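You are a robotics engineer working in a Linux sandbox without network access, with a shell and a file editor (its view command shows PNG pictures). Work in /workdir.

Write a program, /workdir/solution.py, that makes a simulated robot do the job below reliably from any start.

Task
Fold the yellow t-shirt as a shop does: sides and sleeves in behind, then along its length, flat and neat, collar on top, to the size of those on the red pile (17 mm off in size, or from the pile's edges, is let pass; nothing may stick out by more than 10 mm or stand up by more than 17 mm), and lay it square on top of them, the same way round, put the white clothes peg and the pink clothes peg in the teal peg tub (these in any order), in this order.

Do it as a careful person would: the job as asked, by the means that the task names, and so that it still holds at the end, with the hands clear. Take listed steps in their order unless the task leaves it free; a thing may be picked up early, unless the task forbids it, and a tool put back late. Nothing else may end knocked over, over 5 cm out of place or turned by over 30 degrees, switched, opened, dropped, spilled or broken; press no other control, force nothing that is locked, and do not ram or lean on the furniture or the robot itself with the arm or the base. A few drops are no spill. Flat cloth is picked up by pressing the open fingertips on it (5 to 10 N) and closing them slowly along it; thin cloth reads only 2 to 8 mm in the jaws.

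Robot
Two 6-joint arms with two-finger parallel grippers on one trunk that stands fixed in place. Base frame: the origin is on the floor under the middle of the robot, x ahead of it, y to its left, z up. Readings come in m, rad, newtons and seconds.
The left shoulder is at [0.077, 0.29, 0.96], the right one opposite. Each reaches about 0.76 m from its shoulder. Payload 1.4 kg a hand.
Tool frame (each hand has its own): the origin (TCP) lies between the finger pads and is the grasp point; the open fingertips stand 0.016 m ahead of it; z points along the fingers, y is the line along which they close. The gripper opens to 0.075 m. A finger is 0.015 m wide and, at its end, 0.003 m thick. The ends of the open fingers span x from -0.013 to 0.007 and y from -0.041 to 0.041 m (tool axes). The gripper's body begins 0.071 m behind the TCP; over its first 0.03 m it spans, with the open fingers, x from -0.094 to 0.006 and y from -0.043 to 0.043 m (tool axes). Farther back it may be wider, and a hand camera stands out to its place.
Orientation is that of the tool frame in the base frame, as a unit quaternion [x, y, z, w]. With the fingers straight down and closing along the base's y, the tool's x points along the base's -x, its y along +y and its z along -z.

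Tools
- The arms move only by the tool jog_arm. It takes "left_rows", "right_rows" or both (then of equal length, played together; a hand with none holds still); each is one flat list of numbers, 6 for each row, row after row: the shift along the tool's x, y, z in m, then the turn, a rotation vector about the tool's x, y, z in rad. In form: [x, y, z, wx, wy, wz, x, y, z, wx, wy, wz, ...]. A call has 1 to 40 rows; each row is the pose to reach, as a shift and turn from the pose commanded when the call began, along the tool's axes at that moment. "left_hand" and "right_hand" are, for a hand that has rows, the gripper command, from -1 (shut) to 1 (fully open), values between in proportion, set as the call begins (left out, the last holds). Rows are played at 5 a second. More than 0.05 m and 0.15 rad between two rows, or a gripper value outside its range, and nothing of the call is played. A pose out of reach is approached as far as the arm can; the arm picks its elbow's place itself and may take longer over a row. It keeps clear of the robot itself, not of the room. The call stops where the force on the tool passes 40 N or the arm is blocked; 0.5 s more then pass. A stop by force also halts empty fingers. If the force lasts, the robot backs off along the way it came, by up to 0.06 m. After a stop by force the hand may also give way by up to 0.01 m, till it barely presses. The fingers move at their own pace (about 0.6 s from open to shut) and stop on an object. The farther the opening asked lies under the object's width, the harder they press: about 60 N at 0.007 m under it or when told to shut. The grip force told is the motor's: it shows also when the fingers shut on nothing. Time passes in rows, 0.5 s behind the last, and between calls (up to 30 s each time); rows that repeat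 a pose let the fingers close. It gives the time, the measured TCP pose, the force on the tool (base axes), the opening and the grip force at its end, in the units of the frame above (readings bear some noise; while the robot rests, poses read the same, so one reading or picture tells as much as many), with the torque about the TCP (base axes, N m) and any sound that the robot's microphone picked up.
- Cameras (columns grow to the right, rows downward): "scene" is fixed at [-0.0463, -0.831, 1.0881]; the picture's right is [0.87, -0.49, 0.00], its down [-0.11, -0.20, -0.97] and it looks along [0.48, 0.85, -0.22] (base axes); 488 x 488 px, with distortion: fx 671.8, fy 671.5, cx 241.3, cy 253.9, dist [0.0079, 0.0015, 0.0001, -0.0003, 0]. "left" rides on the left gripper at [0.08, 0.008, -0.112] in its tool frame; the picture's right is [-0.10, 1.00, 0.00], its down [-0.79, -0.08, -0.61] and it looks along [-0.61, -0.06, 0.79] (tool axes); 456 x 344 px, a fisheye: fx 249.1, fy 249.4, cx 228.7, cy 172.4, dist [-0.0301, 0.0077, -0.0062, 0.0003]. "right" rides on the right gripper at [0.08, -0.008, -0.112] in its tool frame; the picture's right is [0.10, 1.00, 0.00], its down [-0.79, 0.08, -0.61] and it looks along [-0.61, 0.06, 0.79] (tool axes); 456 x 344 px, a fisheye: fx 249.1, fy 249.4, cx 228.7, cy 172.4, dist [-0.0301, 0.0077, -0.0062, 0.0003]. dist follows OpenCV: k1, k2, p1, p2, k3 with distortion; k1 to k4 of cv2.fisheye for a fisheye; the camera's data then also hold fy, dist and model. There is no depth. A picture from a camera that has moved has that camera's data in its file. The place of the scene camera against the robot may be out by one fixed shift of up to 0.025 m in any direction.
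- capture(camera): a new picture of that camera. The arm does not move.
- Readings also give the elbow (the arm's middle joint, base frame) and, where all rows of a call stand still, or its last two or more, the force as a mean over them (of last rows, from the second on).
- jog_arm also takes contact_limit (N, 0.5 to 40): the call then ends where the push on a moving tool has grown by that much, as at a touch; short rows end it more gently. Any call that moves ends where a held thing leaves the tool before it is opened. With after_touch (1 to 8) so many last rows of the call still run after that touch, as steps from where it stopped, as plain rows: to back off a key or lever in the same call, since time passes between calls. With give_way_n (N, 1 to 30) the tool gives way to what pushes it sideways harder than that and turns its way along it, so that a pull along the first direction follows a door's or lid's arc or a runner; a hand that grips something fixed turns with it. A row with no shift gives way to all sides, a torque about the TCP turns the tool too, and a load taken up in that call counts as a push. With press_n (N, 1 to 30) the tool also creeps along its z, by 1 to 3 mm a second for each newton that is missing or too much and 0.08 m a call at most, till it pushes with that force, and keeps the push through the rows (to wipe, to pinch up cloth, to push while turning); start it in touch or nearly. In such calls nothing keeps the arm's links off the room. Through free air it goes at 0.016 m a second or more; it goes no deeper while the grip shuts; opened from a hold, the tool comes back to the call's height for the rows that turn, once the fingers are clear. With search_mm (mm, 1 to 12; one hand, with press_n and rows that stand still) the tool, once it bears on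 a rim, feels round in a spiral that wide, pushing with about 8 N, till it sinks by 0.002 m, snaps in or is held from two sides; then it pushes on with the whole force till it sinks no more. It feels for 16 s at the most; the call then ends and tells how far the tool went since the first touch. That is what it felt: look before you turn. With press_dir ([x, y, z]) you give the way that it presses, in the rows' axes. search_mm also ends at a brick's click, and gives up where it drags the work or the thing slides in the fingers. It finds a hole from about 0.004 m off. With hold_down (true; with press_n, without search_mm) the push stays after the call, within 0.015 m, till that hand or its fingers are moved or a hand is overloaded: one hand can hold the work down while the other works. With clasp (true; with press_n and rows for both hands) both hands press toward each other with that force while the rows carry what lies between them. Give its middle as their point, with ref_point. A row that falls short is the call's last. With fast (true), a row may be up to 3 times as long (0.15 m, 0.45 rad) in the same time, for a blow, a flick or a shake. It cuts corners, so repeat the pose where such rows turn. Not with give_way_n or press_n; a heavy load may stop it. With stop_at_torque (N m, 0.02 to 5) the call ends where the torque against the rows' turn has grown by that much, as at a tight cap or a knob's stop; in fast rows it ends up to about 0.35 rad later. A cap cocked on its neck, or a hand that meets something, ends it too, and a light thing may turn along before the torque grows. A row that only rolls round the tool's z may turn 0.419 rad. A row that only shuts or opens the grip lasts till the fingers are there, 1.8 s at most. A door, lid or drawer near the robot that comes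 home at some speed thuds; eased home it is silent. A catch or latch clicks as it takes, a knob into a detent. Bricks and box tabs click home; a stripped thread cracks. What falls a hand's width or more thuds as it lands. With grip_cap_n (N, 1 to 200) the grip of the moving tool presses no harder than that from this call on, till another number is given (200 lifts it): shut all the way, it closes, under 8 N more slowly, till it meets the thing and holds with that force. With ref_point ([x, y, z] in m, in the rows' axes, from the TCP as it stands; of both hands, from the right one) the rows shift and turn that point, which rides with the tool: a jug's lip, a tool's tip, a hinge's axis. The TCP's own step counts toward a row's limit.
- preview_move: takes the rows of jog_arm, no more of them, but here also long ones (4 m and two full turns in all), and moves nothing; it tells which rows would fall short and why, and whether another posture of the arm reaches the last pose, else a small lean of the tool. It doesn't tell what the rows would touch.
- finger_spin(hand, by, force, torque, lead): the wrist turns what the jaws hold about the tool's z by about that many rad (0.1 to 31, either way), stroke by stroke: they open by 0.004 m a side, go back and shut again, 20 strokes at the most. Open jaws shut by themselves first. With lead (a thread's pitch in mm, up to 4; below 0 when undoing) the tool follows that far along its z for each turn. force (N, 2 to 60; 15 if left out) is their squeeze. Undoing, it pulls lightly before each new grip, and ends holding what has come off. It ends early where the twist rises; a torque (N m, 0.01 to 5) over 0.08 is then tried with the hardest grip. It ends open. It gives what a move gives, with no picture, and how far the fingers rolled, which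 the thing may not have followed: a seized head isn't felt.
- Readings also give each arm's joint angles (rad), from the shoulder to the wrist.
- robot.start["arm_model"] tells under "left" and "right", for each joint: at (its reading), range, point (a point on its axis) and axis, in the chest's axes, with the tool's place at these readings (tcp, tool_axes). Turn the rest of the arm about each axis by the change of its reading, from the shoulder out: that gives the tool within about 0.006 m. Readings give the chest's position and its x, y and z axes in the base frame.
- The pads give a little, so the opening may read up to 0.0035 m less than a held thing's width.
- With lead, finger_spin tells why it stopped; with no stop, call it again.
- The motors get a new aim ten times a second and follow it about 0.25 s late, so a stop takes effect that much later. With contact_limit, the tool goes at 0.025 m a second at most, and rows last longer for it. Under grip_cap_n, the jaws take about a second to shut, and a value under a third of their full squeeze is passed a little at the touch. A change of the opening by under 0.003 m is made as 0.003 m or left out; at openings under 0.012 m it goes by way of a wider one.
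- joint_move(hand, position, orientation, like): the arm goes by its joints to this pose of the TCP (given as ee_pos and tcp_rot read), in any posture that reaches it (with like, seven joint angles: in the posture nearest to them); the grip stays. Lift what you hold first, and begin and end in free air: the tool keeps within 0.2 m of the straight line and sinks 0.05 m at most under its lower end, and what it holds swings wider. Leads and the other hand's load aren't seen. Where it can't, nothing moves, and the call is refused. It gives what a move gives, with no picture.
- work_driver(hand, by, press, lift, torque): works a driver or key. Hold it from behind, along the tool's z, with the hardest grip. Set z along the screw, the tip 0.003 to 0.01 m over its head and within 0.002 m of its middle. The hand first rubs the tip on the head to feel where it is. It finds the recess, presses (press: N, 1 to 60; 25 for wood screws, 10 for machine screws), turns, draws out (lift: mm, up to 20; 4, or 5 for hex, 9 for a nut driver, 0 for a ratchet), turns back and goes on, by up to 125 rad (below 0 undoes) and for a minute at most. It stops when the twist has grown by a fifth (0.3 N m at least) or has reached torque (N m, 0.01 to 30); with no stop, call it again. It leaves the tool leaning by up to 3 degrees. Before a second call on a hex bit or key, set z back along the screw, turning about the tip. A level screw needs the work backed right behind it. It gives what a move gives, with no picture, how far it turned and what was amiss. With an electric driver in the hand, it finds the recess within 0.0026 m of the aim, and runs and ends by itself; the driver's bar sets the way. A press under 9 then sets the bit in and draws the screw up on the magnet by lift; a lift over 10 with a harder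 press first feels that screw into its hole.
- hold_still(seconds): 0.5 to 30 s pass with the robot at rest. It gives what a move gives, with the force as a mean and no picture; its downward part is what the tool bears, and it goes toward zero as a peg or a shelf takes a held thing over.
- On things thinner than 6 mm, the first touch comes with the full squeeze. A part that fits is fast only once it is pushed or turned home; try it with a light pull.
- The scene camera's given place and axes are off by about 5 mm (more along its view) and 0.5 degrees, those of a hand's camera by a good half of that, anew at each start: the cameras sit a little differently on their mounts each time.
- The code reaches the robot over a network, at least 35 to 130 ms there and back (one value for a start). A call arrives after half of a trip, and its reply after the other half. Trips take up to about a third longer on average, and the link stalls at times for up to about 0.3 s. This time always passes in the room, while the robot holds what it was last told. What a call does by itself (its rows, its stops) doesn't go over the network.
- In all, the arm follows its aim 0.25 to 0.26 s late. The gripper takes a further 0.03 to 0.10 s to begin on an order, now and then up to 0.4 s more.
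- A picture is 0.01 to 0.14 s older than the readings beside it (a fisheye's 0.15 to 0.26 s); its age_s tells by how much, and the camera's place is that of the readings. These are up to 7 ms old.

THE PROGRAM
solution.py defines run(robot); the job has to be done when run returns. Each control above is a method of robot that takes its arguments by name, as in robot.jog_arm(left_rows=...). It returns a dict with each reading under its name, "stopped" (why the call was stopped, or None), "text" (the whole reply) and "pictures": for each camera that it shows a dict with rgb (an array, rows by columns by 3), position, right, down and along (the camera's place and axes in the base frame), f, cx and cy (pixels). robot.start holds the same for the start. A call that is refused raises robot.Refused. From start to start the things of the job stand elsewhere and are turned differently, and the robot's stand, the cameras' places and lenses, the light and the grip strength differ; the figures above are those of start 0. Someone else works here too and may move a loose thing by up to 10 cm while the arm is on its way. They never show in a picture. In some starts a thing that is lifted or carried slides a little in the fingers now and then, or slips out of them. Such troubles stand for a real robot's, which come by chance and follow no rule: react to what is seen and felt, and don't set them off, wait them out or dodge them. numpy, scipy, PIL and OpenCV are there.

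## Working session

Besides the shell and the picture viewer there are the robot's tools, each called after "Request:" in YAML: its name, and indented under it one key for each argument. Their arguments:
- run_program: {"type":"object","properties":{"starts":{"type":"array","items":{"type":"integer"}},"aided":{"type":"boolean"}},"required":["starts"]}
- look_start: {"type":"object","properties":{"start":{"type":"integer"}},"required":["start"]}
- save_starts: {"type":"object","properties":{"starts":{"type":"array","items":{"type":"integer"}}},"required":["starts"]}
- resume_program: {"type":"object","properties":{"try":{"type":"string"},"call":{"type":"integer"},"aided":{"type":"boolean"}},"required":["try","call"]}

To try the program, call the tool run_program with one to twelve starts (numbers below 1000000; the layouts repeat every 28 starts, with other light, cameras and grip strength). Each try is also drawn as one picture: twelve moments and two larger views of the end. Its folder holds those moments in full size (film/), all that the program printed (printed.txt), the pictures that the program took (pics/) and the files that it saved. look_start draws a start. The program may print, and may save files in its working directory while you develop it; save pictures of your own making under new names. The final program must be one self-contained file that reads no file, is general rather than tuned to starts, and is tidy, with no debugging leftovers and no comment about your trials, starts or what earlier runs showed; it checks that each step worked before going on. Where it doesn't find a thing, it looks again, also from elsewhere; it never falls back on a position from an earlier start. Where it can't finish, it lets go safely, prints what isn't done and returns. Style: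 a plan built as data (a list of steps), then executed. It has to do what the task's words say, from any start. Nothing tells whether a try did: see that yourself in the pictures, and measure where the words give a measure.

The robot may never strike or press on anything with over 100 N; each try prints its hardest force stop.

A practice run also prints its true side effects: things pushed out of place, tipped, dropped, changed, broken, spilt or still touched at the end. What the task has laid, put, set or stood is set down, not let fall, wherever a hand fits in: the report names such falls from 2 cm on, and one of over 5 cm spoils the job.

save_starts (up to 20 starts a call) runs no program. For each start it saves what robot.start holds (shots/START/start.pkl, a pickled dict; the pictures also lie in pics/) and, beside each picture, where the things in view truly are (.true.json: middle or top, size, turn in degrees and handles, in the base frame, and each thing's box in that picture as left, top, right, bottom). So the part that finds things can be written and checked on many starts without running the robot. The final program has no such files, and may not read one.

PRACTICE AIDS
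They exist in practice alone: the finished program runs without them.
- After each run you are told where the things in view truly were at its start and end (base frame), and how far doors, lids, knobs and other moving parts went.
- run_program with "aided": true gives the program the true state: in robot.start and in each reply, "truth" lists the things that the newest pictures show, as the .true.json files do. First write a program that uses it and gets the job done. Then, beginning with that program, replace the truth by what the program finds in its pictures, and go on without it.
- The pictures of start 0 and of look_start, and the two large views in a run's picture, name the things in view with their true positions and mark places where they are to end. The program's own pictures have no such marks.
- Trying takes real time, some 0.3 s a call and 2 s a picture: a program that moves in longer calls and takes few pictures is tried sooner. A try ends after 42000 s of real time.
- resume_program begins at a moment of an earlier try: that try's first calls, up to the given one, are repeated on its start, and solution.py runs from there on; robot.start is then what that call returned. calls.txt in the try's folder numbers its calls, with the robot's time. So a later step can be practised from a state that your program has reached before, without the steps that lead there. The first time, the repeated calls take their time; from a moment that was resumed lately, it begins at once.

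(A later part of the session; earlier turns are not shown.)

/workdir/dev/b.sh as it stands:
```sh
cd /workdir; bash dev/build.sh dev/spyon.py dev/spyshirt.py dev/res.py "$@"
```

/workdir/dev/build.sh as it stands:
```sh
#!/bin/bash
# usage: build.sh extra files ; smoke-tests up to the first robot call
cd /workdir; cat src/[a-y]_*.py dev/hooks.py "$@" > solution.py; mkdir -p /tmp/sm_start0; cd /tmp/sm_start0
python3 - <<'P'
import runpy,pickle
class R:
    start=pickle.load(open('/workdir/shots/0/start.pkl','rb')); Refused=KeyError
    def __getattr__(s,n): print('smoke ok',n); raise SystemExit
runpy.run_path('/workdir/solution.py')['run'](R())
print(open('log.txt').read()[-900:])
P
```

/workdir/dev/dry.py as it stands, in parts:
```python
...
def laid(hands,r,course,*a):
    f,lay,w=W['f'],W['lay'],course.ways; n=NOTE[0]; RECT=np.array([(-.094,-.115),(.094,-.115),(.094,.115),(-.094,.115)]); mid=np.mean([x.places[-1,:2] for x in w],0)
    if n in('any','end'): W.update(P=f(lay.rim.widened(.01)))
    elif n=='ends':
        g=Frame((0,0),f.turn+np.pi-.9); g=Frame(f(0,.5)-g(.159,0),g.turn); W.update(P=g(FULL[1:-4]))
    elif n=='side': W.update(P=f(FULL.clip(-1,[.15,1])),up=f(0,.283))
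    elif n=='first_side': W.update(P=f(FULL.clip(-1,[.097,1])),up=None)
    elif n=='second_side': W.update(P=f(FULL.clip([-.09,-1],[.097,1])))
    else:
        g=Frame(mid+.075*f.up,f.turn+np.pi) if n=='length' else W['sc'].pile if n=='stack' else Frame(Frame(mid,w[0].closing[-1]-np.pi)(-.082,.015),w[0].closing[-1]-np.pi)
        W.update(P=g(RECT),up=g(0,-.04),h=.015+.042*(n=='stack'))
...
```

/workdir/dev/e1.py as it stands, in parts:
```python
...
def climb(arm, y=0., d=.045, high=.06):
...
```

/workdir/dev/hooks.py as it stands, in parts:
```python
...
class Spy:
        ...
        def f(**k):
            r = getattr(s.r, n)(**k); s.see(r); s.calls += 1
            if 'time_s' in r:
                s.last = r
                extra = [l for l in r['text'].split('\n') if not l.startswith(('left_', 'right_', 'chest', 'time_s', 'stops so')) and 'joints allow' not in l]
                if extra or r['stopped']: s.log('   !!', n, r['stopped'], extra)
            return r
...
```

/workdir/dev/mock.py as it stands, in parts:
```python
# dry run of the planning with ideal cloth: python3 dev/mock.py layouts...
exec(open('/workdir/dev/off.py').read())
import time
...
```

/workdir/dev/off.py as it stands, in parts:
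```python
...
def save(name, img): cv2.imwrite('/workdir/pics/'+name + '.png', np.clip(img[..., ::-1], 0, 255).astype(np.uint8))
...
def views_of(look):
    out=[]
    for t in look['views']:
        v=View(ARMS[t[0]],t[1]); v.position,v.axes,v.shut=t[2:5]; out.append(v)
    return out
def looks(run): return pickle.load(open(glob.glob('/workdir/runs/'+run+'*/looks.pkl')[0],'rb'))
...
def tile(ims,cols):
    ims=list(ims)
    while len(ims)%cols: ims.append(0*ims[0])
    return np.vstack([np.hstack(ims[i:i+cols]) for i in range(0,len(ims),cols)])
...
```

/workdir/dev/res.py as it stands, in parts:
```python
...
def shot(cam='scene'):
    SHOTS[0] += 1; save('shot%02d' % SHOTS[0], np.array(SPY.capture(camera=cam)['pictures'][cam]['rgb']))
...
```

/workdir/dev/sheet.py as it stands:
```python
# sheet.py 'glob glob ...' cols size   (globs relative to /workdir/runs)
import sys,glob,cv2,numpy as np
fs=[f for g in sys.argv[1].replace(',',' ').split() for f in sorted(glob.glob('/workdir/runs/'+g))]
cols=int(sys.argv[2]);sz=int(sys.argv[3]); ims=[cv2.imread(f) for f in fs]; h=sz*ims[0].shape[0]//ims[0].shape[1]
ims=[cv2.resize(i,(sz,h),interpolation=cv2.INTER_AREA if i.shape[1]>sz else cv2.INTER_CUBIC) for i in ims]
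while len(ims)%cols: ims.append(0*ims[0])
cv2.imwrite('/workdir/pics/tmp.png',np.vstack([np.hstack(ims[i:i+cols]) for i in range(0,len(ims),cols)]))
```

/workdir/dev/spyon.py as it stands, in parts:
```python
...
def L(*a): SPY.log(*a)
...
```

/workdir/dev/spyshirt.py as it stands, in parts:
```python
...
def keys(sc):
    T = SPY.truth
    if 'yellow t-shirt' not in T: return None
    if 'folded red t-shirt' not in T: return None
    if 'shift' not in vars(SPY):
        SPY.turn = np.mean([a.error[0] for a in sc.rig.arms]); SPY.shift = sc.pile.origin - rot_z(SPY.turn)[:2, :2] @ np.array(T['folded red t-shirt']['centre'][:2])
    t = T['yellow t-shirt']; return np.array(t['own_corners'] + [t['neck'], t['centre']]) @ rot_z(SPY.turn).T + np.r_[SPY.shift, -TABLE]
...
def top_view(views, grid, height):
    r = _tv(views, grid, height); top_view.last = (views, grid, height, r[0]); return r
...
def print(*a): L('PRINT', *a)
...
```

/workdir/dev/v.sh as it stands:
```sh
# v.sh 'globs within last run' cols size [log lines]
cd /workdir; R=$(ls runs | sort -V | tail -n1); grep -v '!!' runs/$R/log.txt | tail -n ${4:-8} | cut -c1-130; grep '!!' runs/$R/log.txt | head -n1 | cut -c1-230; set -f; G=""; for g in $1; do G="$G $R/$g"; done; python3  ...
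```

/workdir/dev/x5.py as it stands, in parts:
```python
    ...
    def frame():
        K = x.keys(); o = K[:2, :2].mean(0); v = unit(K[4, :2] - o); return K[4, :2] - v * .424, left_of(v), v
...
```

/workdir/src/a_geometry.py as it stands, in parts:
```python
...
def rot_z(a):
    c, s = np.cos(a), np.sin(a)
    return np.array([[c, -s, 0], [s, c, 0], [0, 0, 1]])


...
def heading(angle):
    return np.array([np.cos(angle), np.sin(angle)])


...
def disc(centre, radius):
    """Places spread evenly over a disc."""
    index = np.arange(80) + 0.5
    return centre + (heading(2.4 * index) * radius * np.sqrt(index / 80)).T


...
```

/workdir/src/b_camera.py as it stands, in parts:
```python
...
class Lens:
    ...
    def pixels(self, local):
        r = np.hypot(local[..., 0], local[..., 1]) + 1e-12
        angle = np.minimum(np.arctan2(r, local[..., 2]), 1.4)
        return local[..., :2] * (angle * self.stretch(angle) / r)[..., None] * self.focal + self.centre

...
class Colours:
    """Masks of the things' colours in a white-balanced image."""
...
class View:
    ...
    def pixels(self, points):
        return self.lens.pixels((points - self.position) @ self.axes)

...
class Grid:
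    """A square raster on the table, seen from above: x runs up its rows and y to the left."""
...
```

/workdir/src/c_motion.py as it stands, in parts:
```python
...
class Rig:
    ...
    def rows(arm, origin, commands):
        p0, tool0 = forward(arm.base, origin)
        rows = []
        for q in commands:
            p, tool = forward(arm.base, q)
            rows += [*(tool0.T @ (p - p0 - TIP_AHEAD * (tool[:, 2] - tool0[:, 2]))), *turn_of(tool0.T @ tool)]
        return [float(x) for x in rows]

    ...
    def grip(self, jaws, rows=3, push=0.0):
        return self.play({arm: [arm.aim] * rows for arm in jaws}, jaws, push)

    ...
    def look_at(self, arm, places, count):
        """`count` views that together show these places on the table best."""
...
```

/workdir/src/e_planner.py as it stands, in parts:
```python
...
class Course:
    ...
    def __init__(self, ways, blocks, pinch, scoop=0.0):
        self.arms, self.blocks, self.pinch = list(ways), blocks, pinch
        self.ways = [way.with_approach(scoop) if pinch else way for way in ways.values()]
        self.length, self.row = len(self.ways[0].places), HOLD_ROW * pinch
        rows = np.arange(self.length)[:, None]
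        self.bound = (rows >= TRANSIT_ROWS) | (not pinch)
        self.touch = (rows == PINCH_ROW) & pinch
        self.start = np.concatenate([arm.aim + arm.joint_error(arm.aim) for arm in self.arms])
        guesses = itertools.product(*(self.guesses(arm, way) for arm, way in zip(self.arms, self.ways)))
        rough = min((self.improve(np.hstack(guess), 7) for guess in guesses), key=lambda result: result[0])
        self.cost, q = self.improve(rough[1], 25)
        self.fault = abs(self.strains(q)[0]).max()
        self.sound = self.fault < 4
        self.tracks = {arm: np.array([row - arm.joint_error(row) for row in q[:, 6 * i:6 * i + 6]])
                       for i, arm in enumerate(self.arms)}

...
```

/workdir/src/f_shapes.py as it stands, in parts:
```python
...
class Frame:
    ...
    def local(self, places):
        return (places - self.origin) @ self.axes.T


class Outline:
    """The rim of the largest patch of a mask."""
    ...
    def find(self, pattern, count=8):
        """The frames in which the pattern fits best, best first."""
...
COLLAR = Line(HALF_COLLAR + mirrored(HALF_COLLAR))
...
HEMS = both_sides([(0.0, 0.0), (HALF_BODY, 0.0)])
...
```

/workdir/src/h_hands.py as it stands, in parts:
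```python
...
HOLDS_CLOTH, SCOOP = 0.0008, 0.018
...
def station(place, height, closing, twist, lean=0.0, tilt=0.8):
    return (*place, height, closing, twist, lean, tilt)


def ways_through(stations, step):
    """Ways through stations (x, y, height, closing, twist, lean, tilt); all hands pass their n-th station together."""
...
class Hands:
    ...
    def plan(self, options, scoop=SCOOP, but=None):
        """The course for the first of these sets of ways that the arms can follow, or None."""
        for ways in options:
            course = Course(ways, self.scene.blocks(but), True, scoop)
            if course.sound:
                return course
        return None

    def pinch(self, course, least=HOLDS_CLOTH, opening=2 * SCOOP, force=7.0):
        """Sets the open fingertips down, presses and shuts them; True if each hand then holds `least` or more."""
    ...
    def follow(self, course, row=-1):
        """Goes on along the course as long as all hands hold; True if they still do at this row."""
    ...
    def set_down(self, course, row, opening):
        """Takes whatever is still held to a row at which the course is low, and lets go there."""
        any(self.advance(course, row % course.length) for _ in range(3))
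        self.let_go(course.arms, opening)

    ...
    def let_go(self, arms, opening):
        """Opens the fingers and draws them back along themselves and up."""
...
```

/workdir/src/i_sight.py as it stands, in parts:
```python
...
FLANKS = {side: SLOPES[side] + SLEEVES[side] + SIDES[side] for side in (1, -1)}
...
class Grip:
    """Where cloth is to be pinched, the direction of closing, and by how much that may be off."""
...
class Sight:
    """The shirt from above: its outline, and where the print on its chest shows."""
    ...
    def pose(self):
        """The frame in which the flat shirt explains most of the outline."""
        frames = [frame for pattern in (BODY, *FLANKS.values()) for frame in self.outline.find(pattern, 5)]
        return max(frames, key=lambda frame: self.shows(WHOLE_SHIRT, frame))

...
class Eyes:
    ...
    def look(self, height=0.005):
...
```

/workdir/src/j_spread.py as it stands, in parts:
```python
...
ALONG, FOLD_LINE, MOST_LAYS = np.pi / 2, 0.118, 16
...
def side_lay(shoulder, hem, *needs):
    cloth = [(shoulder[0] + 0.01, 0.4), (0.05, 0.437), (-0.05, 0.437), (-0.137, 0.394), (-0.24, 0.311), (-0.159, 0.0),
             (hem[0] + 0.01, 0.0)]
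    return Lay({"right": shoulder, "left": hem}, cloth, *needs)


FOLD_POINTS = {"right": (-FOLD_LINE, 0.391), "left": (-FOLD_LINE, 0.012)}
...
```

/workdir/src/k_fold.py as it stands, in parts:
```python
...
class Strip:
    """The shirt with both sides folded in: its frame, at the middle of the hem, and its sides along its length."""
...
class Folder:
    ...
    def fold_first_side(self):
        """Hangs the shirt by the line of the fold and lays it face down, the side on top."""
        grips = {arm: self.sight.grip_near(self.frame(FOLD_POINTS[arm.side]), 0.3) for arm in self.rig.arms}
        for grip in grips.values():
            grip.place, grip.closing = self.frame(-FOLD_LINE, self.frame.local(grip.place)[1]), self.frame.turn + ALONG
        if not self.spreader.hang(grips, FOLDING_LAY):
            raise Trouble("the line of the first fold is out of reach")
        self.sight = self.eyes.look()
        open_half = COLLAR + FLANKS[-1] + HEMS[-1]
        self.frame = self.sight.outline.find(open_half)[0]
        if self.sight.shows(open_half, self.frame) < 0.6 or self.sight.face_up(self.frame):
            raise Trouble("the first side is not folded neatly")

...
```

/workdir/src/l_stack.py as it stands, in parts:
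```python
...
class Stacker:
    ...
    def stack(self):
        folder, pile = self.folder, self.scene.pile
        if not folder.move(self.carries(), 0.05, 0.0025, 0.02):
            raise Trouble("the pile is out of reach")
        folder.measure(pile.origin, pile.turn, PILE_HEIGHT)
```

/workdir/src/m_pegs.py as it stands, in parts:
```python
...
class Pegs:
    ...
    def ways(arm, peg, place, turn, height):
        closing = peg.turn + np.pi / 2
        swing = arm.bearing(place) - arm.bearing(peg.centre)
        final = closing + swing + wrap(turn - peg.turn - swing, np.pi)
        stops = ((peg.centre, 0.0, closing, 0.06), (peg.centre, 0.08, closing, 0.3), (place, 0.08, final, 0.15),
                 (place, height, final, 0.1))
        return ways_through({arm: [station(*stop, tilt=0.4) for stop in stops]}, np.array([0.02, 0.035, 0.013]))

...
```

View /workdir/pics/tmp.png

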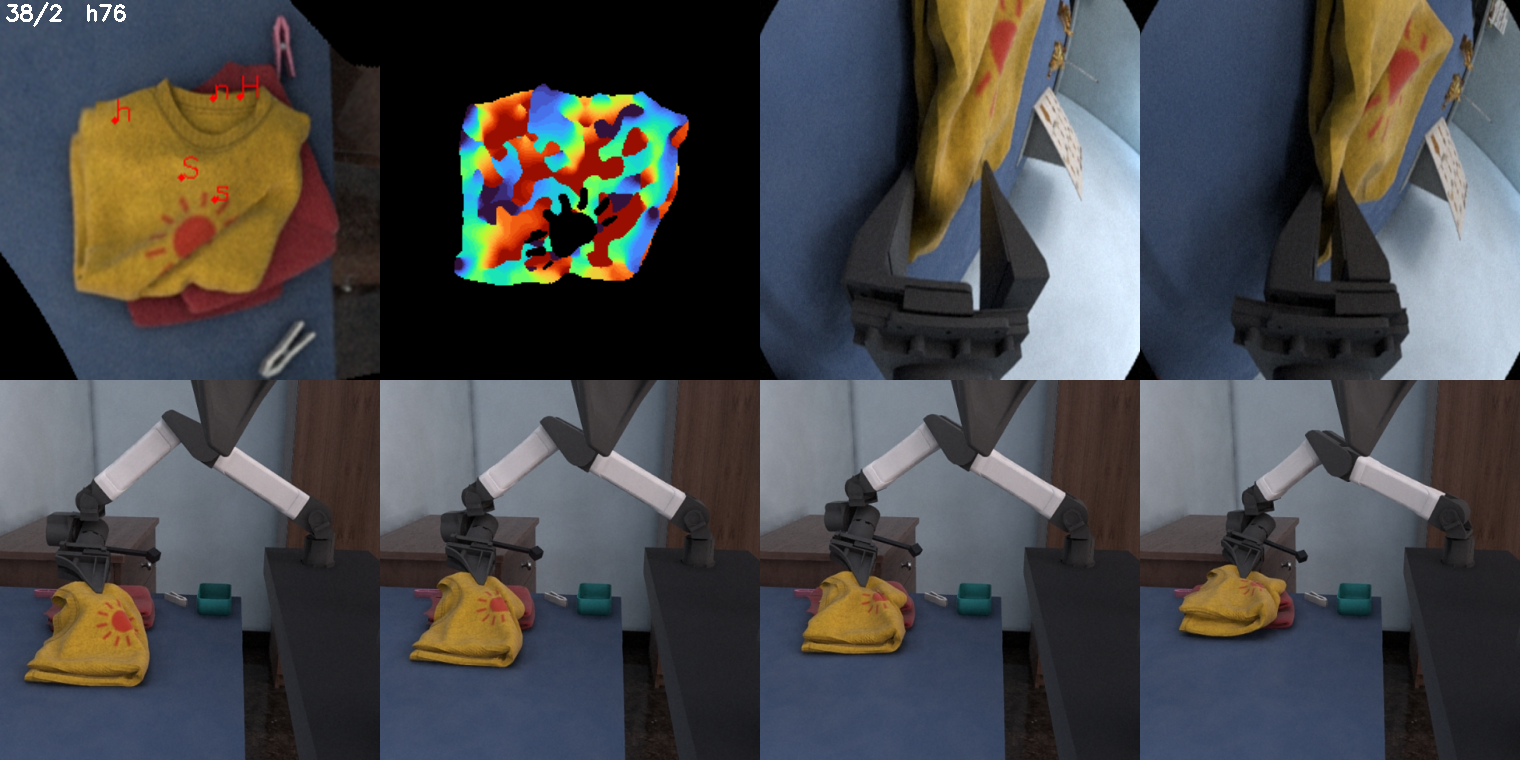

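```bash
cd /workdir
python3 - <<'E'
import sys; sys.path.insert(0,'/workdir/dev'); from ed import sub
sub('src/j',('            rows = [(*grip.place','        return ways_through(stations, 0.048)'),'''            rows = [station(grip.place, height, grip.closing, grip.twist) for height in (-0.003, 0.05)]
            for share, height in ((0.25, 0.65 * self.depth), (0.6, self.depth + 0.03), (1.0, self.depth + 0.03)):
                place = (1 - share) * taken.mean(0) + share * starts.mean(0)
                place += rot_z(share * turn)[:2, :2] @ ((1 - share) * offsets[0] + share * offsets[1])
                rows.append(station(place, height, grip.closing + share * turn, twist))
            stations[arm] = rows + [station(place, height, grip.closing + turn, twist) for place, height in
                                    ((start, self.depth - 0.03), (end - 0.12 * frame.across, 0.06), (end, 0.012))]
''','self.hands.plan([lay.ways(grips, frame)])','self.hands.plan([lay.ways(grips, frame)])','self.hands.pinch(course, 0.04, 7.0, HOLDS_CLOTH)','self.hands.pinch(course)')
E
cat > dev/e2.py <<'E'
def roll(frame, held, inward, mirror, twist, rise, lean, end=.02):
    goal = np.array([2 * mirror - held[0], held[1]])
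    return [station(frame(held + (goal - held) * s), h, frame.turn + inward * (1 - 2 * s), twist, -lean * s, t) for s, h, t in ((0, -.003, .8), (.03, .015, .8), (.3, rise, .6), (.7, rise, .4), (1, end, .25))]
def second(d=.018, lean=1., rel=.016):
    sc.shirt = disc(keys(sc)[5, :2], .25); sight = eyes.look(); frame = sight.outline.find(COLLAR + FLANKS[-1] + HEMS[-1])[0]
    points = frame.local(sight.outline.points); edge = points[(points[:, 0] > 0.05) & (abs(points[:, 1] - 0.2) < 0.17)]; ff = np.polyfit(edge[:, 1], edge[:, 0], 1); L('first fold', np.polyval(ff, [0, .4]))
    m = lambda p: np.polyval(ff, p[1]) - .189 - .0135
    T = points[(points @ (-1.0, 0.1)).argmax()] + (d + .004) * heading(-.3); H = points[points.sum(1).argmin()] + (d, .01)
    c = hands.plan([ways_through({l: roll(frame, H, 0., m(H), .3, .035, lean), r: roll(frame, T, -.6, m(T), .2, .07, lean)}, .02)])
    assert hands.pinch(c); shot('left'); shot('right'); hands.follow(c); shot('left'); shot('right'); shot(); hands.let_go(c.arms, rel)
    sc.shirt = frame(list(itertools.product(np.linspace(-0.14, 0.13, 6), np.linspace(-0.03, 0.47, 10)))); fo.strip = Strip(eyes.look(.008).outline, frame)
def main():
    rig.look_at(l, disc(np.array([.45, .1]), .3), 1); second()
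E
sed -i 's/self.fault < 4/self.fault < 5/' src/e_planner.py; bash dev/b.sh dev/e2.py
```

```text
smoke ok joint_move
```

Request:
resume_program:
  try: "031_start52"
  call: 201
  aided: true

```text
start 52: the program ran to its end; ended at 316 s after 7 calls; force stops 0; side effects: none; picture: runs/035_start52/film.png
truly, at the start (base frame, m): yellow t-shirt middle [0.603, 0.07, 0.766], its own corners (two of the hem, then the upper outer ends) [[0.622, 0.071, 0.741], [0.568, 0.11, 0.741], [0.533, 0.134, 0.745], [0.693, 0.029, 0.741]], the middle of its top edge [0.556, 0.175, 0.741], 24% lying open; white clothes peg middle [0.494, -0.101, 0.748], turned -68.0 degrees; teal peg tub top [0.454, -0.288, 0.744], turned -66.0 degrees; pink clothes peg middle [0.418, -0.145, 0.748], turned 150.0 degrees; teal peg tub middle [0.454, -0.288, 0.76], turned -66.0 degrees; folded red t-shirt middle [0.678, -0.182, 0.771], turned -100.0 degrees; folded red t-shirt middle [0.676, -0.183, 0.75], turned -103.0 degrees
truly, at the end (base frame, m): yellow t-shirt middle [0.444, 0.198, 0.746], its own corners (two of the hem, then the upper outer ends) [[0.416, 0.414, 0.747], [0.571, 0.411, 0.742], [0.645, 0.075, 0.742], [0.428, 0.07, 0.749]], the middle of its top edge [0.401, 0.011, 0.742], 72% lying open; white clothes peg middle [0.575, -0.366, 0.748], turned -145.0 degrees; teal peg tub top [0.454, -0.288, 0.744], turned -66.0 degrees; pink clothes peg middle [0.383, -0.382, 0.748], turned 147.0 degrees; teal peg tub middle [0.454, -0.288, 0.76], turned -66.0 degrees
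CRASH ast):
  File "solution.py", line 1899, in run
    try: main()
         ~~~~^^
  File "solution.py", line 1913, in main
    rig.look_at(l, disc(np.array([.45, .1]), .3), 1); second()
                                                      ~~~~~~^^
  File "solution.py", line 1905, in second
    sc.shirt = disc(keys(sc)[5, :2], .25); sight = eyes.look(); frame = sight.outline.find(COLLAR + FLANKS[-1] + HEMS[-1])[0]
                    ~~~~~~~~^^^^^^^
TypeError: 'NoneType' object is not subscriptable
```

```bash
cd /workdir && bash dev/v.sh 'look02*.png shot*.png' 3 420 8
```

```text
  File "solution.py", line 1913, in main
    rig.look_at(l, disc(np.array([.45, .1]), .3), 1); second()
                                                      ~~~~~~^^
  File "solution.py", line 1905, in second
    sc.shirt = disc(keys(sc)[5, :2], .25); sight = eyes.look(); frame = sight.outline.find(COLLAR + FLANKS[-1] + HEMS[-1])[0]
                    ~~~~~~~~^^^^^^^
TypeError: 'NoneType' object is not subscriptable
Traceback (most recent call last):
  File "/workdir/dev/sheet.py", line 4, in <module>
    cols=int(sys.argv[2]);sz=int(sys.argv[3]); ims=[cv2.imread(f) for f in fs]; h=sz*ims[0].shape[0]//ims[0].shape[1]
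                                                                                     ~~~^^^
IndexError: list index out of range
```

View /workdir/pics/tmp.png

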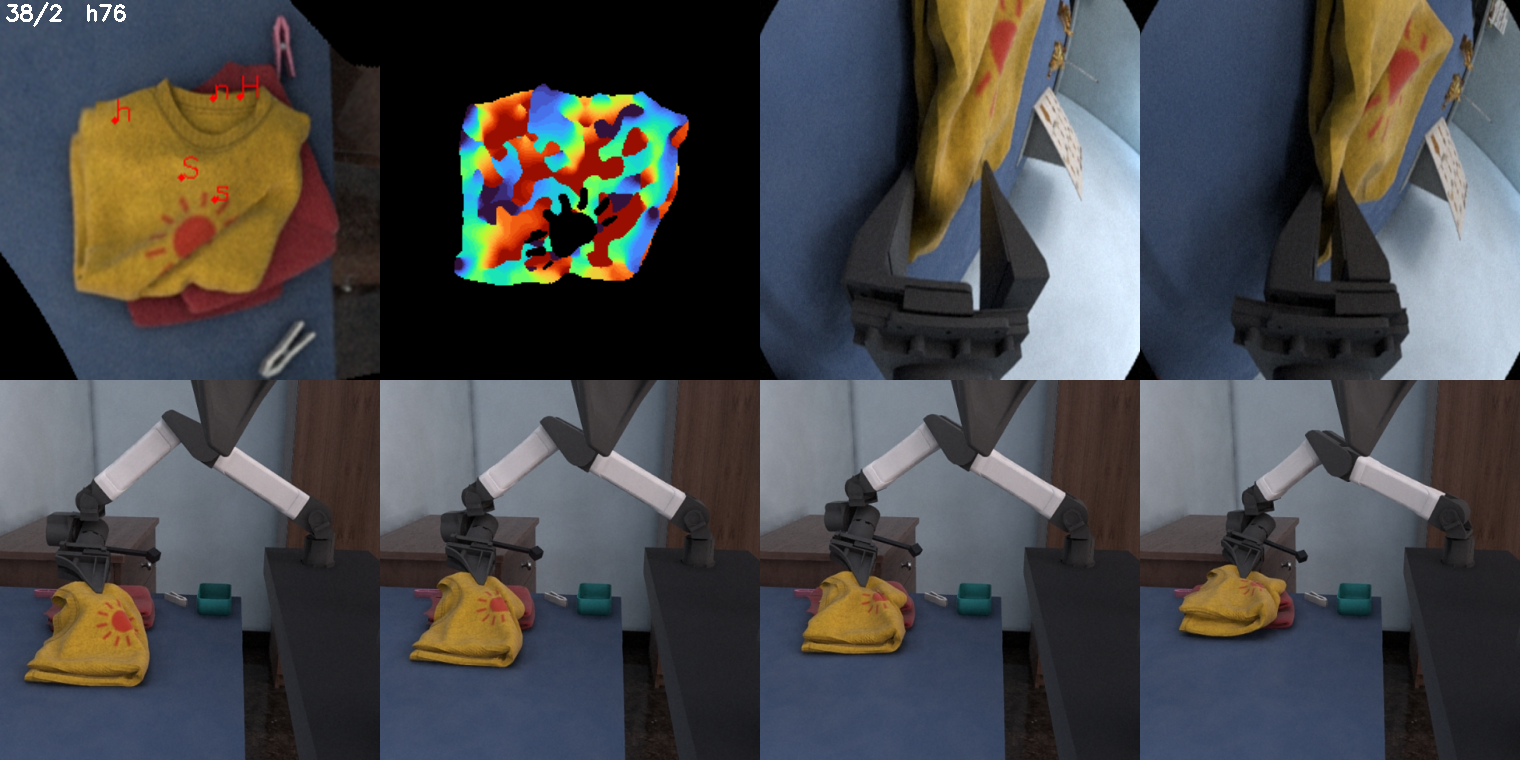

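```bash
cd /workdir && sed -i 's/ims=\[cv2.imread(f) for f in fs\];/ims=[cv2.imread(f) for f in fs] or [np.zeros((1,100,3),np.uint8)];/' dev/sheet.py; sed -i 's/disc(keys(sc)\[5, :2\], .25)/disc(np.array([.47, .2]), .25)/; s/    rig.look_at(l, disc(np.array(\[.45, .1\]), .3), 1); second()/    second()/' dev/e2.py; bash dev/b.sh dev/e2.py
```

```text
smoke ok joint_move
```

Request:
resume_program:
  try: "031_start52"
  call: 201
  aided: true

```text
start 52: the program ran to its end; ended at 342 s after 29 calls; force stops 0; side effects: none; picture: runs/036_start52/film.png
truly, at the start (base frame, m): yellow t-shirt middle [0.603, 0.07, 0.766], its own corners (two of the hem, then the upper outer ends) [[0.622, 0.071, 0.741], [0.568, 0.11, 0.741], [0.533, 0.134, 0.745], [0.693, 0.029, 0.741]], the middle of its top edge [0.556, 0.175, 0.741], 24% lying open; white clothes peg middle [0.494, -0.101, 0.748], turned -68.0 degrees; teal peg tub top [0.454, -0.288, 0.744], turned -66.0 degrees; pink clothes peg middle [0.418, -0.145, 0.748], turned 150.0 degrees; teal peg tub middle [0.454, -0.288, 0.76], turned -66.0 degrees; folded red t-shirt middle [0.678, -0.182, 0.771], turned -100.0 degrees; folded red t-shirt middle [0.676, -0.183, 0.75], turned -103.0 degrees
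truly, at the end (base frame, m): yellow t-shirt middle [0.424, 0.2, 0.748], its own corners (two of the hem, then the upper outer ends) [[0.425, 0.412, 0.747], [0.556, 0.408, 0.761], [0.399, 0.114, 0.77], [0.429, 0.072, 0.747]], the middle of its top edge [0.402, 0.013, 0.742], 53% lying open; white clothes peg middle [0.575, -0.366, 0.748], turned -145.0 degrees; teal peg tub top [0.454, -0.288, 0.744], turned -66.0 degrees; pink clothes peg middle [0.383, -0.382, 0.748], turned 147.0 degrees; teal peg tub middle [0.454, -0.288, 0.76], turned -66.0 degrees
```

```bash
cd /workdir && bash dev/v.sh 'look02*.png shot*.png' 3 420 8
```

```text
[7|320|c11] look 1  0.108 [0.45, 0.203]
[7|320|c11] first fold [0.076, 0.1]
[7|320|c11]   course lr 27 107 3.8
[28|327|c15]   pinch True [2.1, 2.3] [[6.0, -1.0, -0.0], [3.0, -5.0, -2.0]]
[51|331|c18]   follow True [2.1, 2.1] [[-3.0, -1.0, -3.0], [2.0, 2.0, 2.0]]
[70|342|c29] look 2  0.078 [0.416, 0.215]
[70|342|c29]   strip [0.196, 0.187] 0.4234 0.0129
```

View /workdir/pics/tmp.png

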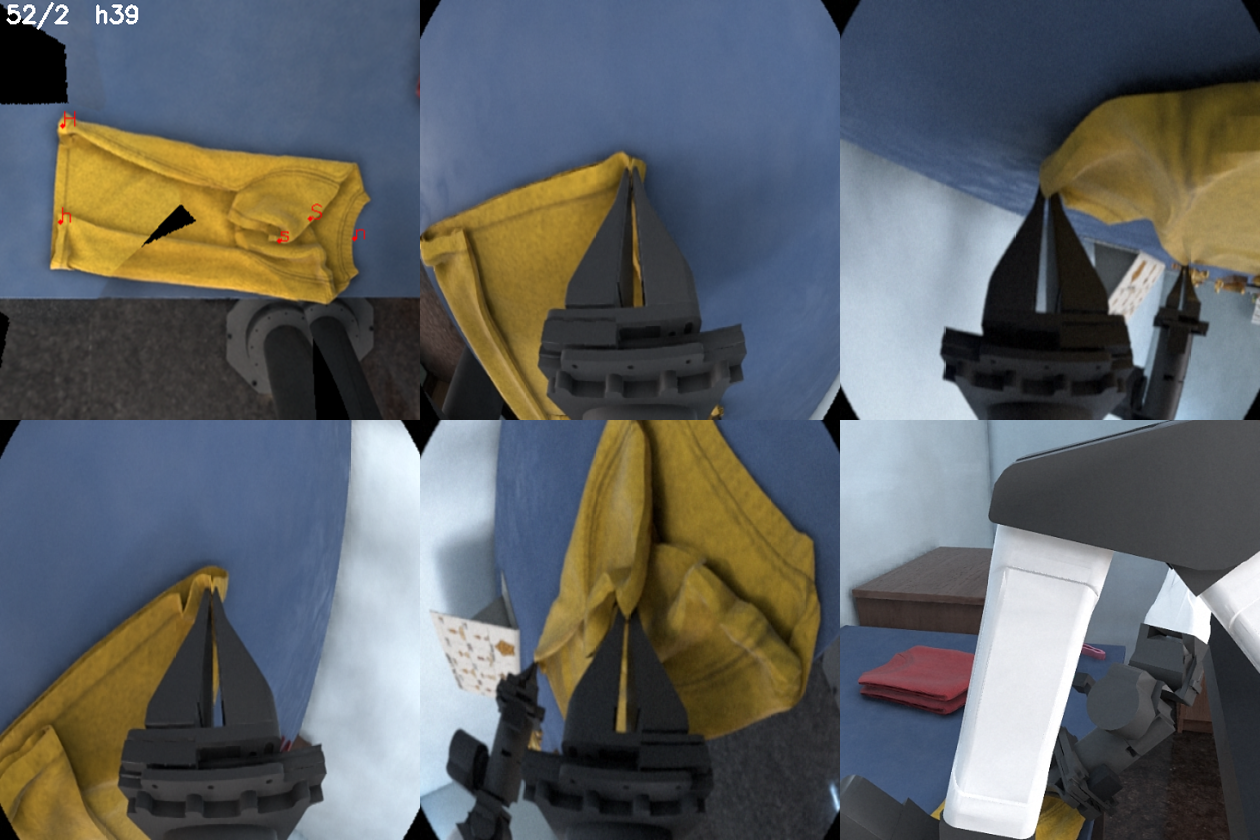

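```bash
cd /workdir && cat >> dev/off.py <<'E'
def sight_at(look,h=None):
    g=Grid(look['c'],.4,.0015); im,seen=top_view(views_of(look),g,look['h'] if h is None else h); c=Colours(im); s=Sight(Outline(ndimage.binary_opening(c.shirt&seen,iterations=2),g),c); s.im=im; s.g=g; return s
E
cat > /tmp/a.py <<'E'
exec(open('/workdir/dev/off.py').read())
np.set_printoptions(precision=3,suppress=True); ims=[]
for n in (29,32,40,48,52):
    Ls=looks('031_start%d'%n); i=[k for k,x in enumerate(Ls) if x['note']=='first_side'][0]
    for k in (i-1,i):
        s=sight_at(Ls[k]); f=s.pose() if k<i else s.outline.find(COLLAR+FLANKS[-1]+HEMS[-1])[0]; P=f.local(s.outline.points)
        print(n,k,'K',f.local(Ls[k]['K'][:2,:2]).ravel(),'far',np.array([P[abs(P[:,1]-y)<.004,0].min() for y in (.02,.1,.2)]),'near',np.array([P[abs(P[:,1]-y)<.004,0].max() for y in (.02,.1,.2,.3,.38)]))
        u=np.stack(np.meshgrid(np.arange(-.03,.47,.00125),np.arange(-.26,.17,.00125))[::-1],-1); ims.append(cv2.remap(s.im,s.g.pixels(f(u)).astype(np.float32),None,cv2.INTER_CUBIC))
save('tmp',tile(ims[::2]+ims[1::2],5))
E
python3 /tmp/a.py; grep -h -A5 'STEP fold in the first' runs/031_start*/log.txt | grep -E 'pinch|lay' | cut -c1-110
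```

```text
29 5 K [-0.157  0.001  0.088  0.012] far [-0.161 -0.159 -0.158] near [0.114 0.117 0.114 0.11  0.109]
29 6 K [ 0.003 -0.007 -0.151 -0.004] far [-0.154 -0.159 -0.16 ] near [0.076 0.078 0.088 0.095 0.111]
32 7 K [-0.152  0.001  0.089  0.017] far [-0.158 -0.16  -0.159] near [0.12  0.12  0.117 0.113 0.11 ]
32 8 K [ 0.014  0.004 -0.15   0.006] far [-0.156 -0.158 -0.161] near [0.082 0.078 0.088 0.095 0.11 ]
40 5 K [-0.156  0.014  0.083  0.013] far [-0.158 -0.159 -0.16 ] near [0.108 0.109 0.108 0.104 0.1  ]
40 6 K [ 0.01   0.006 -0.14   0.007] far [-0.154 -0.159 -0.159] near [0.078 0.077 0.083 0.088 0.095]
48 5 K [-0.156  0.005  0.085  0.016] far [-0.158 -0.159 -0.16 ] near [0.108 0.109 0.107 0.102 0.096]
48 6 K [ 0.008  0.009 -0.151  0.004] far [-0.157 -0.159 -0.161] near [0.08  0.081 0.082 0.085 0.091]
52 5 K [-0.149 -0.     0.077  0.016] far [-0.16  -0.159 -0.158] near [0.109 0.11  0.112 0.11  0.106]
52 6 K [ 0.017  0.011 -0.138  0.006] far [-0.157 -0.159 -0.161] near [0.075 0.08  0.085 0.093 0.104]
[943|311|c203]   lay [0.462, 0.475] 3.04
[1024|322|c206]   pinch True [4.2, 2.1] [[-1.0, -9.0, -0.0], [-0.0, 8.0, 4.0]]
[1163|339|c222]   lay [0.462, 0.45] 3.04
[1193|347|c225]   pinch True [3.1, 2.2] [[-2.0, -9.0, 1.0], [0.0, 8.0, 3.0]]
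[896|300|c199]   lay [0.45, 0.5] 3.04
[924|307|c202]   pinch True [3.1, 2.7] [[-4.0, -8.0, -2.0], [-2.0, 4.0, -0.0]]
[906|272|c180]   lay [0.488, 0.475] 2.96
[935|279|c183]   pinch True [3.0, 2.7] [[-1.0, -4.0, -1.0], [1.0, 6.0, 1.0]]
[848|278|c185]   lay [0.488, 0.412] 3.04
[917|289|c188]   pinch True [3.0, 3.2] [[-1.0, -8.0, 1.0], [-1.0, 4.0, -1.0]]
```

View /workdir/pics/tmp.png

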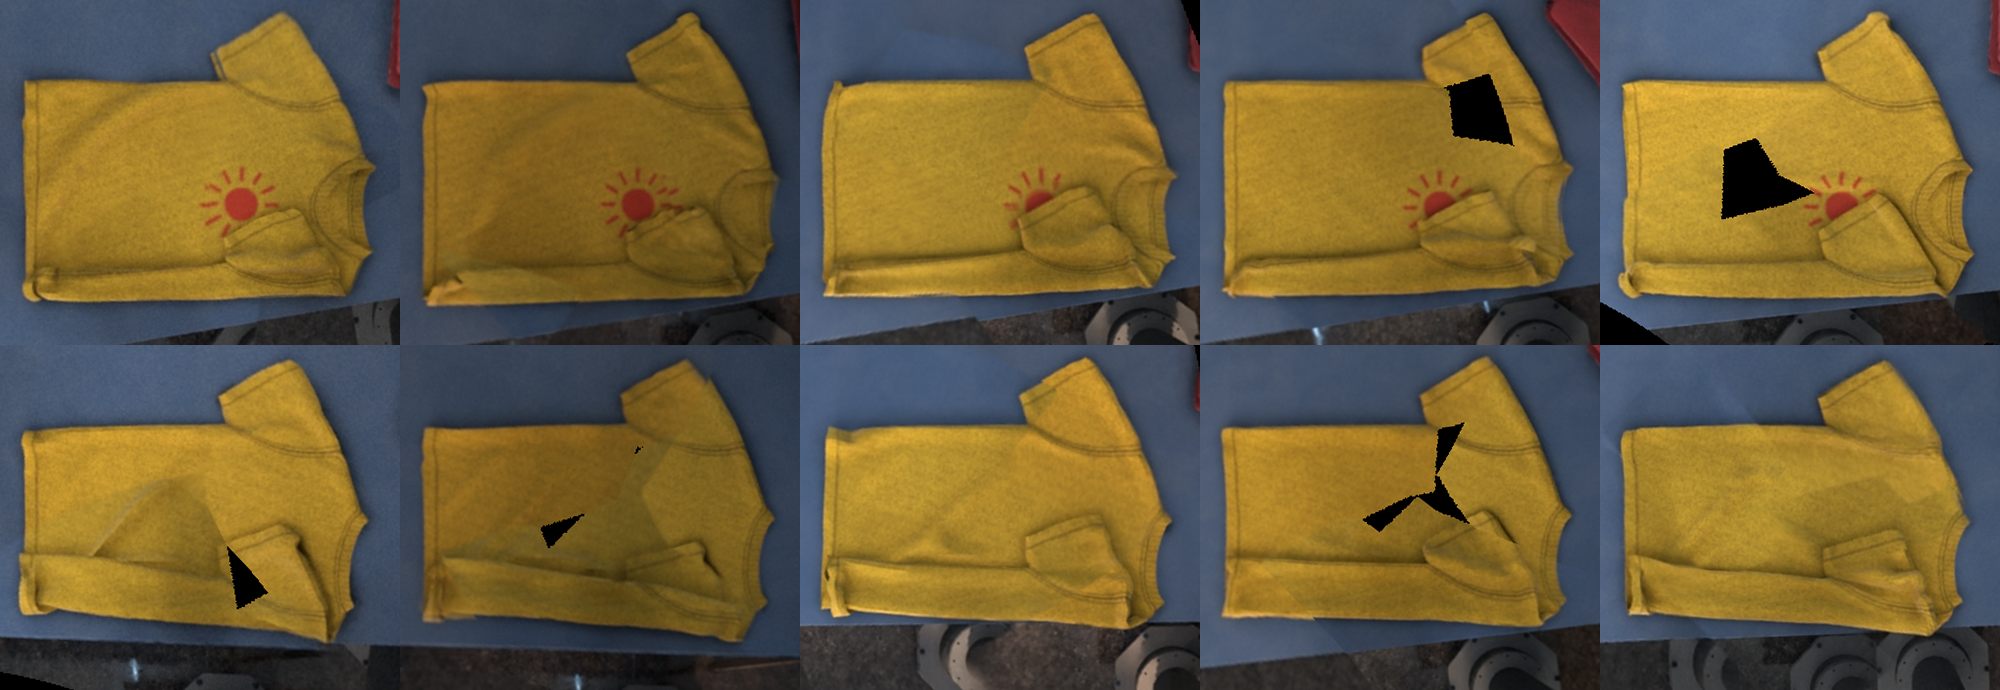

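```bash
cd /workdir
python3 - <<'E'
import sys; sys.path.insert(0,'/workdir/dev'); from ed import sub
sub('src/i','"""Where cloth is to be pinched, the direction of closing, and by how much that may be off."""','"""Where the inner finger stands on the cloth, the direction in which the outer one closes, and its leeway."""',
'def edge_grip(self, index, twist, depth=0.013)','def edge_grip(self, index, twist, depth=0.026)','0.7, 0.015)','0.7, 0.03)')
sub('src/j','ALONG, FOLD_LINE, MOST_LAYS = np.pi / 2, 0.118, 16','ALONG, MOST_LAYS = np.pi / 2, 16',
'FOLD_POINTS = {"right": (-FOLD_LINE, 0.391), "left": (-FOLD_LINE, 0.012)}','FOLD_POINTS = {"right": (-0.114, 0.39), "left": (-0.133, 0.012)}',
'side_lay((FOLD_LINE, 0.391), (FOLD_LINE, 0.012),','side_lay((0.114, 0.39), (0.133, 0.012),')
sub('src/k',('        grips = {arm: self.sight.grip_near','        if not self.spreader.hang'),'''        grips, points = {}, self.frame.local(self.sight.outline.points)
        for arm in self.rig.arms:
            x = FOLD_POINTS[arm.side][0]
            edge = (arm.sign * points[abs(points[:, 0] - x) < 0.003, 1]).min()
            grips[arm] = Grip(self.frame(x, arm.sign * (edge + PINCH_DEPTH)), self.frame.turn + arm.sign * ALONG, 0.3)
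''','STRIP_WIDTH = 0.186','STRIP_WIDTH, PINCH_DEPTH = 0.183, 0.018',
'def move(self, options, opening, least=HOLDS_CLOTH, release=0.03)','def move(self, options)','self.hands.pinch(course, opening, 7.0, least)','self.hands.pinch(course)','set_down(course, -1, release)','set_down(course, -1, 0.016)')
E
cat > dev/e2.py <<'E'
def roll(frame, held, inward, mirror, twist, rise, lean, end=.02):
    goal = np.array([2 * mirror - held[0], held[1]])
    return [station(frame(held + (goal - held) * s), h, frame.turn + inward * (1 - 2 * s), twist, -lean * s, t) for s, h, t in ((0, -.003, .8), (.03, .015, .8), (.3, rise, .6), (.7, rise, .3), (1, end, .15))]
def second(d=.018, lean=1., rel=.016):
    sight, frame = fo.sight, fo.frame
    points = frame.local(sight.outline.points); edge = points[(points[:, 0] > 0.05) & (abs(points[:, 1] - 0.2) < 0.17)]; ff = np.polyfit(edge[:, 1], edge[:, 0], 1); L('first fold', np.polyval(ff, [0, .4]))
    m = lambda p: np.polyval(ff, p[1]) - .183 - .0135
    T = points[(points @ (-1.0, 0.1)).argmax()] + (d + .004) * heading(.1); H = points[points.sum(1).argmin()] + (d, .01)
    fo.move([ways_through({l: roll(frame, H, 0., m(H), .3, .035, lean, .015)}, .02)]); eyes.look()
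    fo.move([ways_through({l: roll(frame, T, .6, m(T), .3, .07, lean, .025)}, .02)])
    sc.shirt = frame(list(itertools.product(np.linspace(-0.14, 0.13, 6), np.linspace(-0.03, 0.47, 10)))); fo.strip = Strip(eyes.look(.008).outline, frame)
def main():
    sc.shirt = disc(np.array([.5, .2]), .25); fo.sight = eyes.look(); fo.frame = fo.sight.pose(); fo.fold_first_side(); second()
E
bash dev/b.sh dev/e2.py
```

```text
smoke ok joint_move
```

Request:
resume_program:
  try: "031_start52"
  call: 185
  aided: true

```text
start 52: the program ran to its end; ended at 345 s after 45 calls; force stops 0; side effects: none; picture: runs/037_start52/film.png
truly, at the start (base frame, m): yellow t-shirt middle [0.603, 0.07, 0.766], its own corners (two of the hem, then the upper outer ends) [[0.622, 0.071, 0.741], [0.568, 0.11, 0.741], [0.533, 0.134, 0.745], [0.693, 0.029, 0.741]], the middle of its top edge [0.556, 0.175, 0.741], 24% lying open; white clothes peg middle [0.494, -0.101, 0.748], turned -68.0 degrees; teal peg tub top [0.454, -0.288, 0.744], turned -66.0 degrees; pink clothes peg middle [0.418, -0.145, 0.748], turned 150.0 degrees; teal peg tub middle [0.454, -0.288, 0.76], turned -66.0 degrees; folded red t-shirt middle [0.678, -0.182, 0.771], turned -100.0 degrees; folded red t-shirt middle [0.676, -0.183, 0.75], turned -103.0 degrees
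truly, at the end (base frame, m): yellow t-shirt middle [0.465, 0.211, 0.746], its own corners (two of the hem, then the upper outer ends) [[0.415, 0.442, 0.747], [0.523, 0.413, 0.762], [0.658, 0.102, 0.749], [0.442, 0.091, 0.748]], the middle of its top edge [0.427, 0.021, 0.743], 69% lying open; white clothes peg middle [0.575, -0.366, 0.748], turned -145.0 degrees; teal peg tub top [0.454, -0.288, 0.744], turned -66.0 degrees; pink clothes peg middle [0.383, -0.382, 0.748], turned 147.0 degrees; folded red t-shirt middle [0.676, -0.183, 0.75], turned -103.0 degrees; folded red t-shirt middle [0.678, -0.182, 0.771], turned -100.0 degrees; teal peg tub middle [0.454, -0.288, 0.76], turned -66.0 degrees
CRASH                                                                                                                 ~~~~~~^^
  File "solution.py", line 1912, in second
    fo.move([ways_through({l: roll(frame, T, .6, m(T), .3, .07, lean, .025)}, .02)])
    ~~~~~~~^^^^^^^^^^^^^^^^^^^^^^^^^^^^^^^^^^^^^^^^^^^^^^^^^^^^^^^^^^^^^^^^^^^^^^^^^
  File "solution.py", line 1488, in move
    raise Trouble("the fingers did not get hold of the shirt")
<run_path>.Trouble: the fingers did not get hold of the shirt
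```

```bash
cd /workdir && bash dev/v.sh 'look0[2-9]*.png shot*.png' 3 480 18
```

```text
[94|322|c29]   follow True [1.8] [[1.0, -1.0, -2.0]]
[110|336|c40] look 3  0.101 [0.457, 0.209]
[110|336|c40]   course l 28 41 0.1
[138|345|c45]   pinch False [36.1] [[-22.0, 26.0, 99.0]]
[138|345|c45] CRASH Traceback (most recent call last):
  File "solution.py", line 1901, in run
    try: main()
         ~~~~^^
  File "solution.py", line 1915, in main
    sc.shirt = disc(np.array([.5, .2]), .25); fo.sight = eyes.look(); fo.frame = fo.sight.pose(); fo.fold_first_side(); second()
                                                                                                                        ~~~~~~^^
  File "solution.py", line 1912, in second
    fo.move([ways_through({l: roll(frame, T, .6, m(T), .3, .07, lean, .025)}, .02)])
    ~~~~~~~^^^^^^^^^^^^^^^^^^^^^^^^^^^^^^^^^^^^^^^^^^^^^^^^^^^^^^^^^^^^^^^^^^^^^^^^^
  File "solution.py", line 1488, in move
    raise Trouble("the fingers did not get hold of the shirt")
<run_path>.Trouble: the fingers did not get hold of the shirt
```

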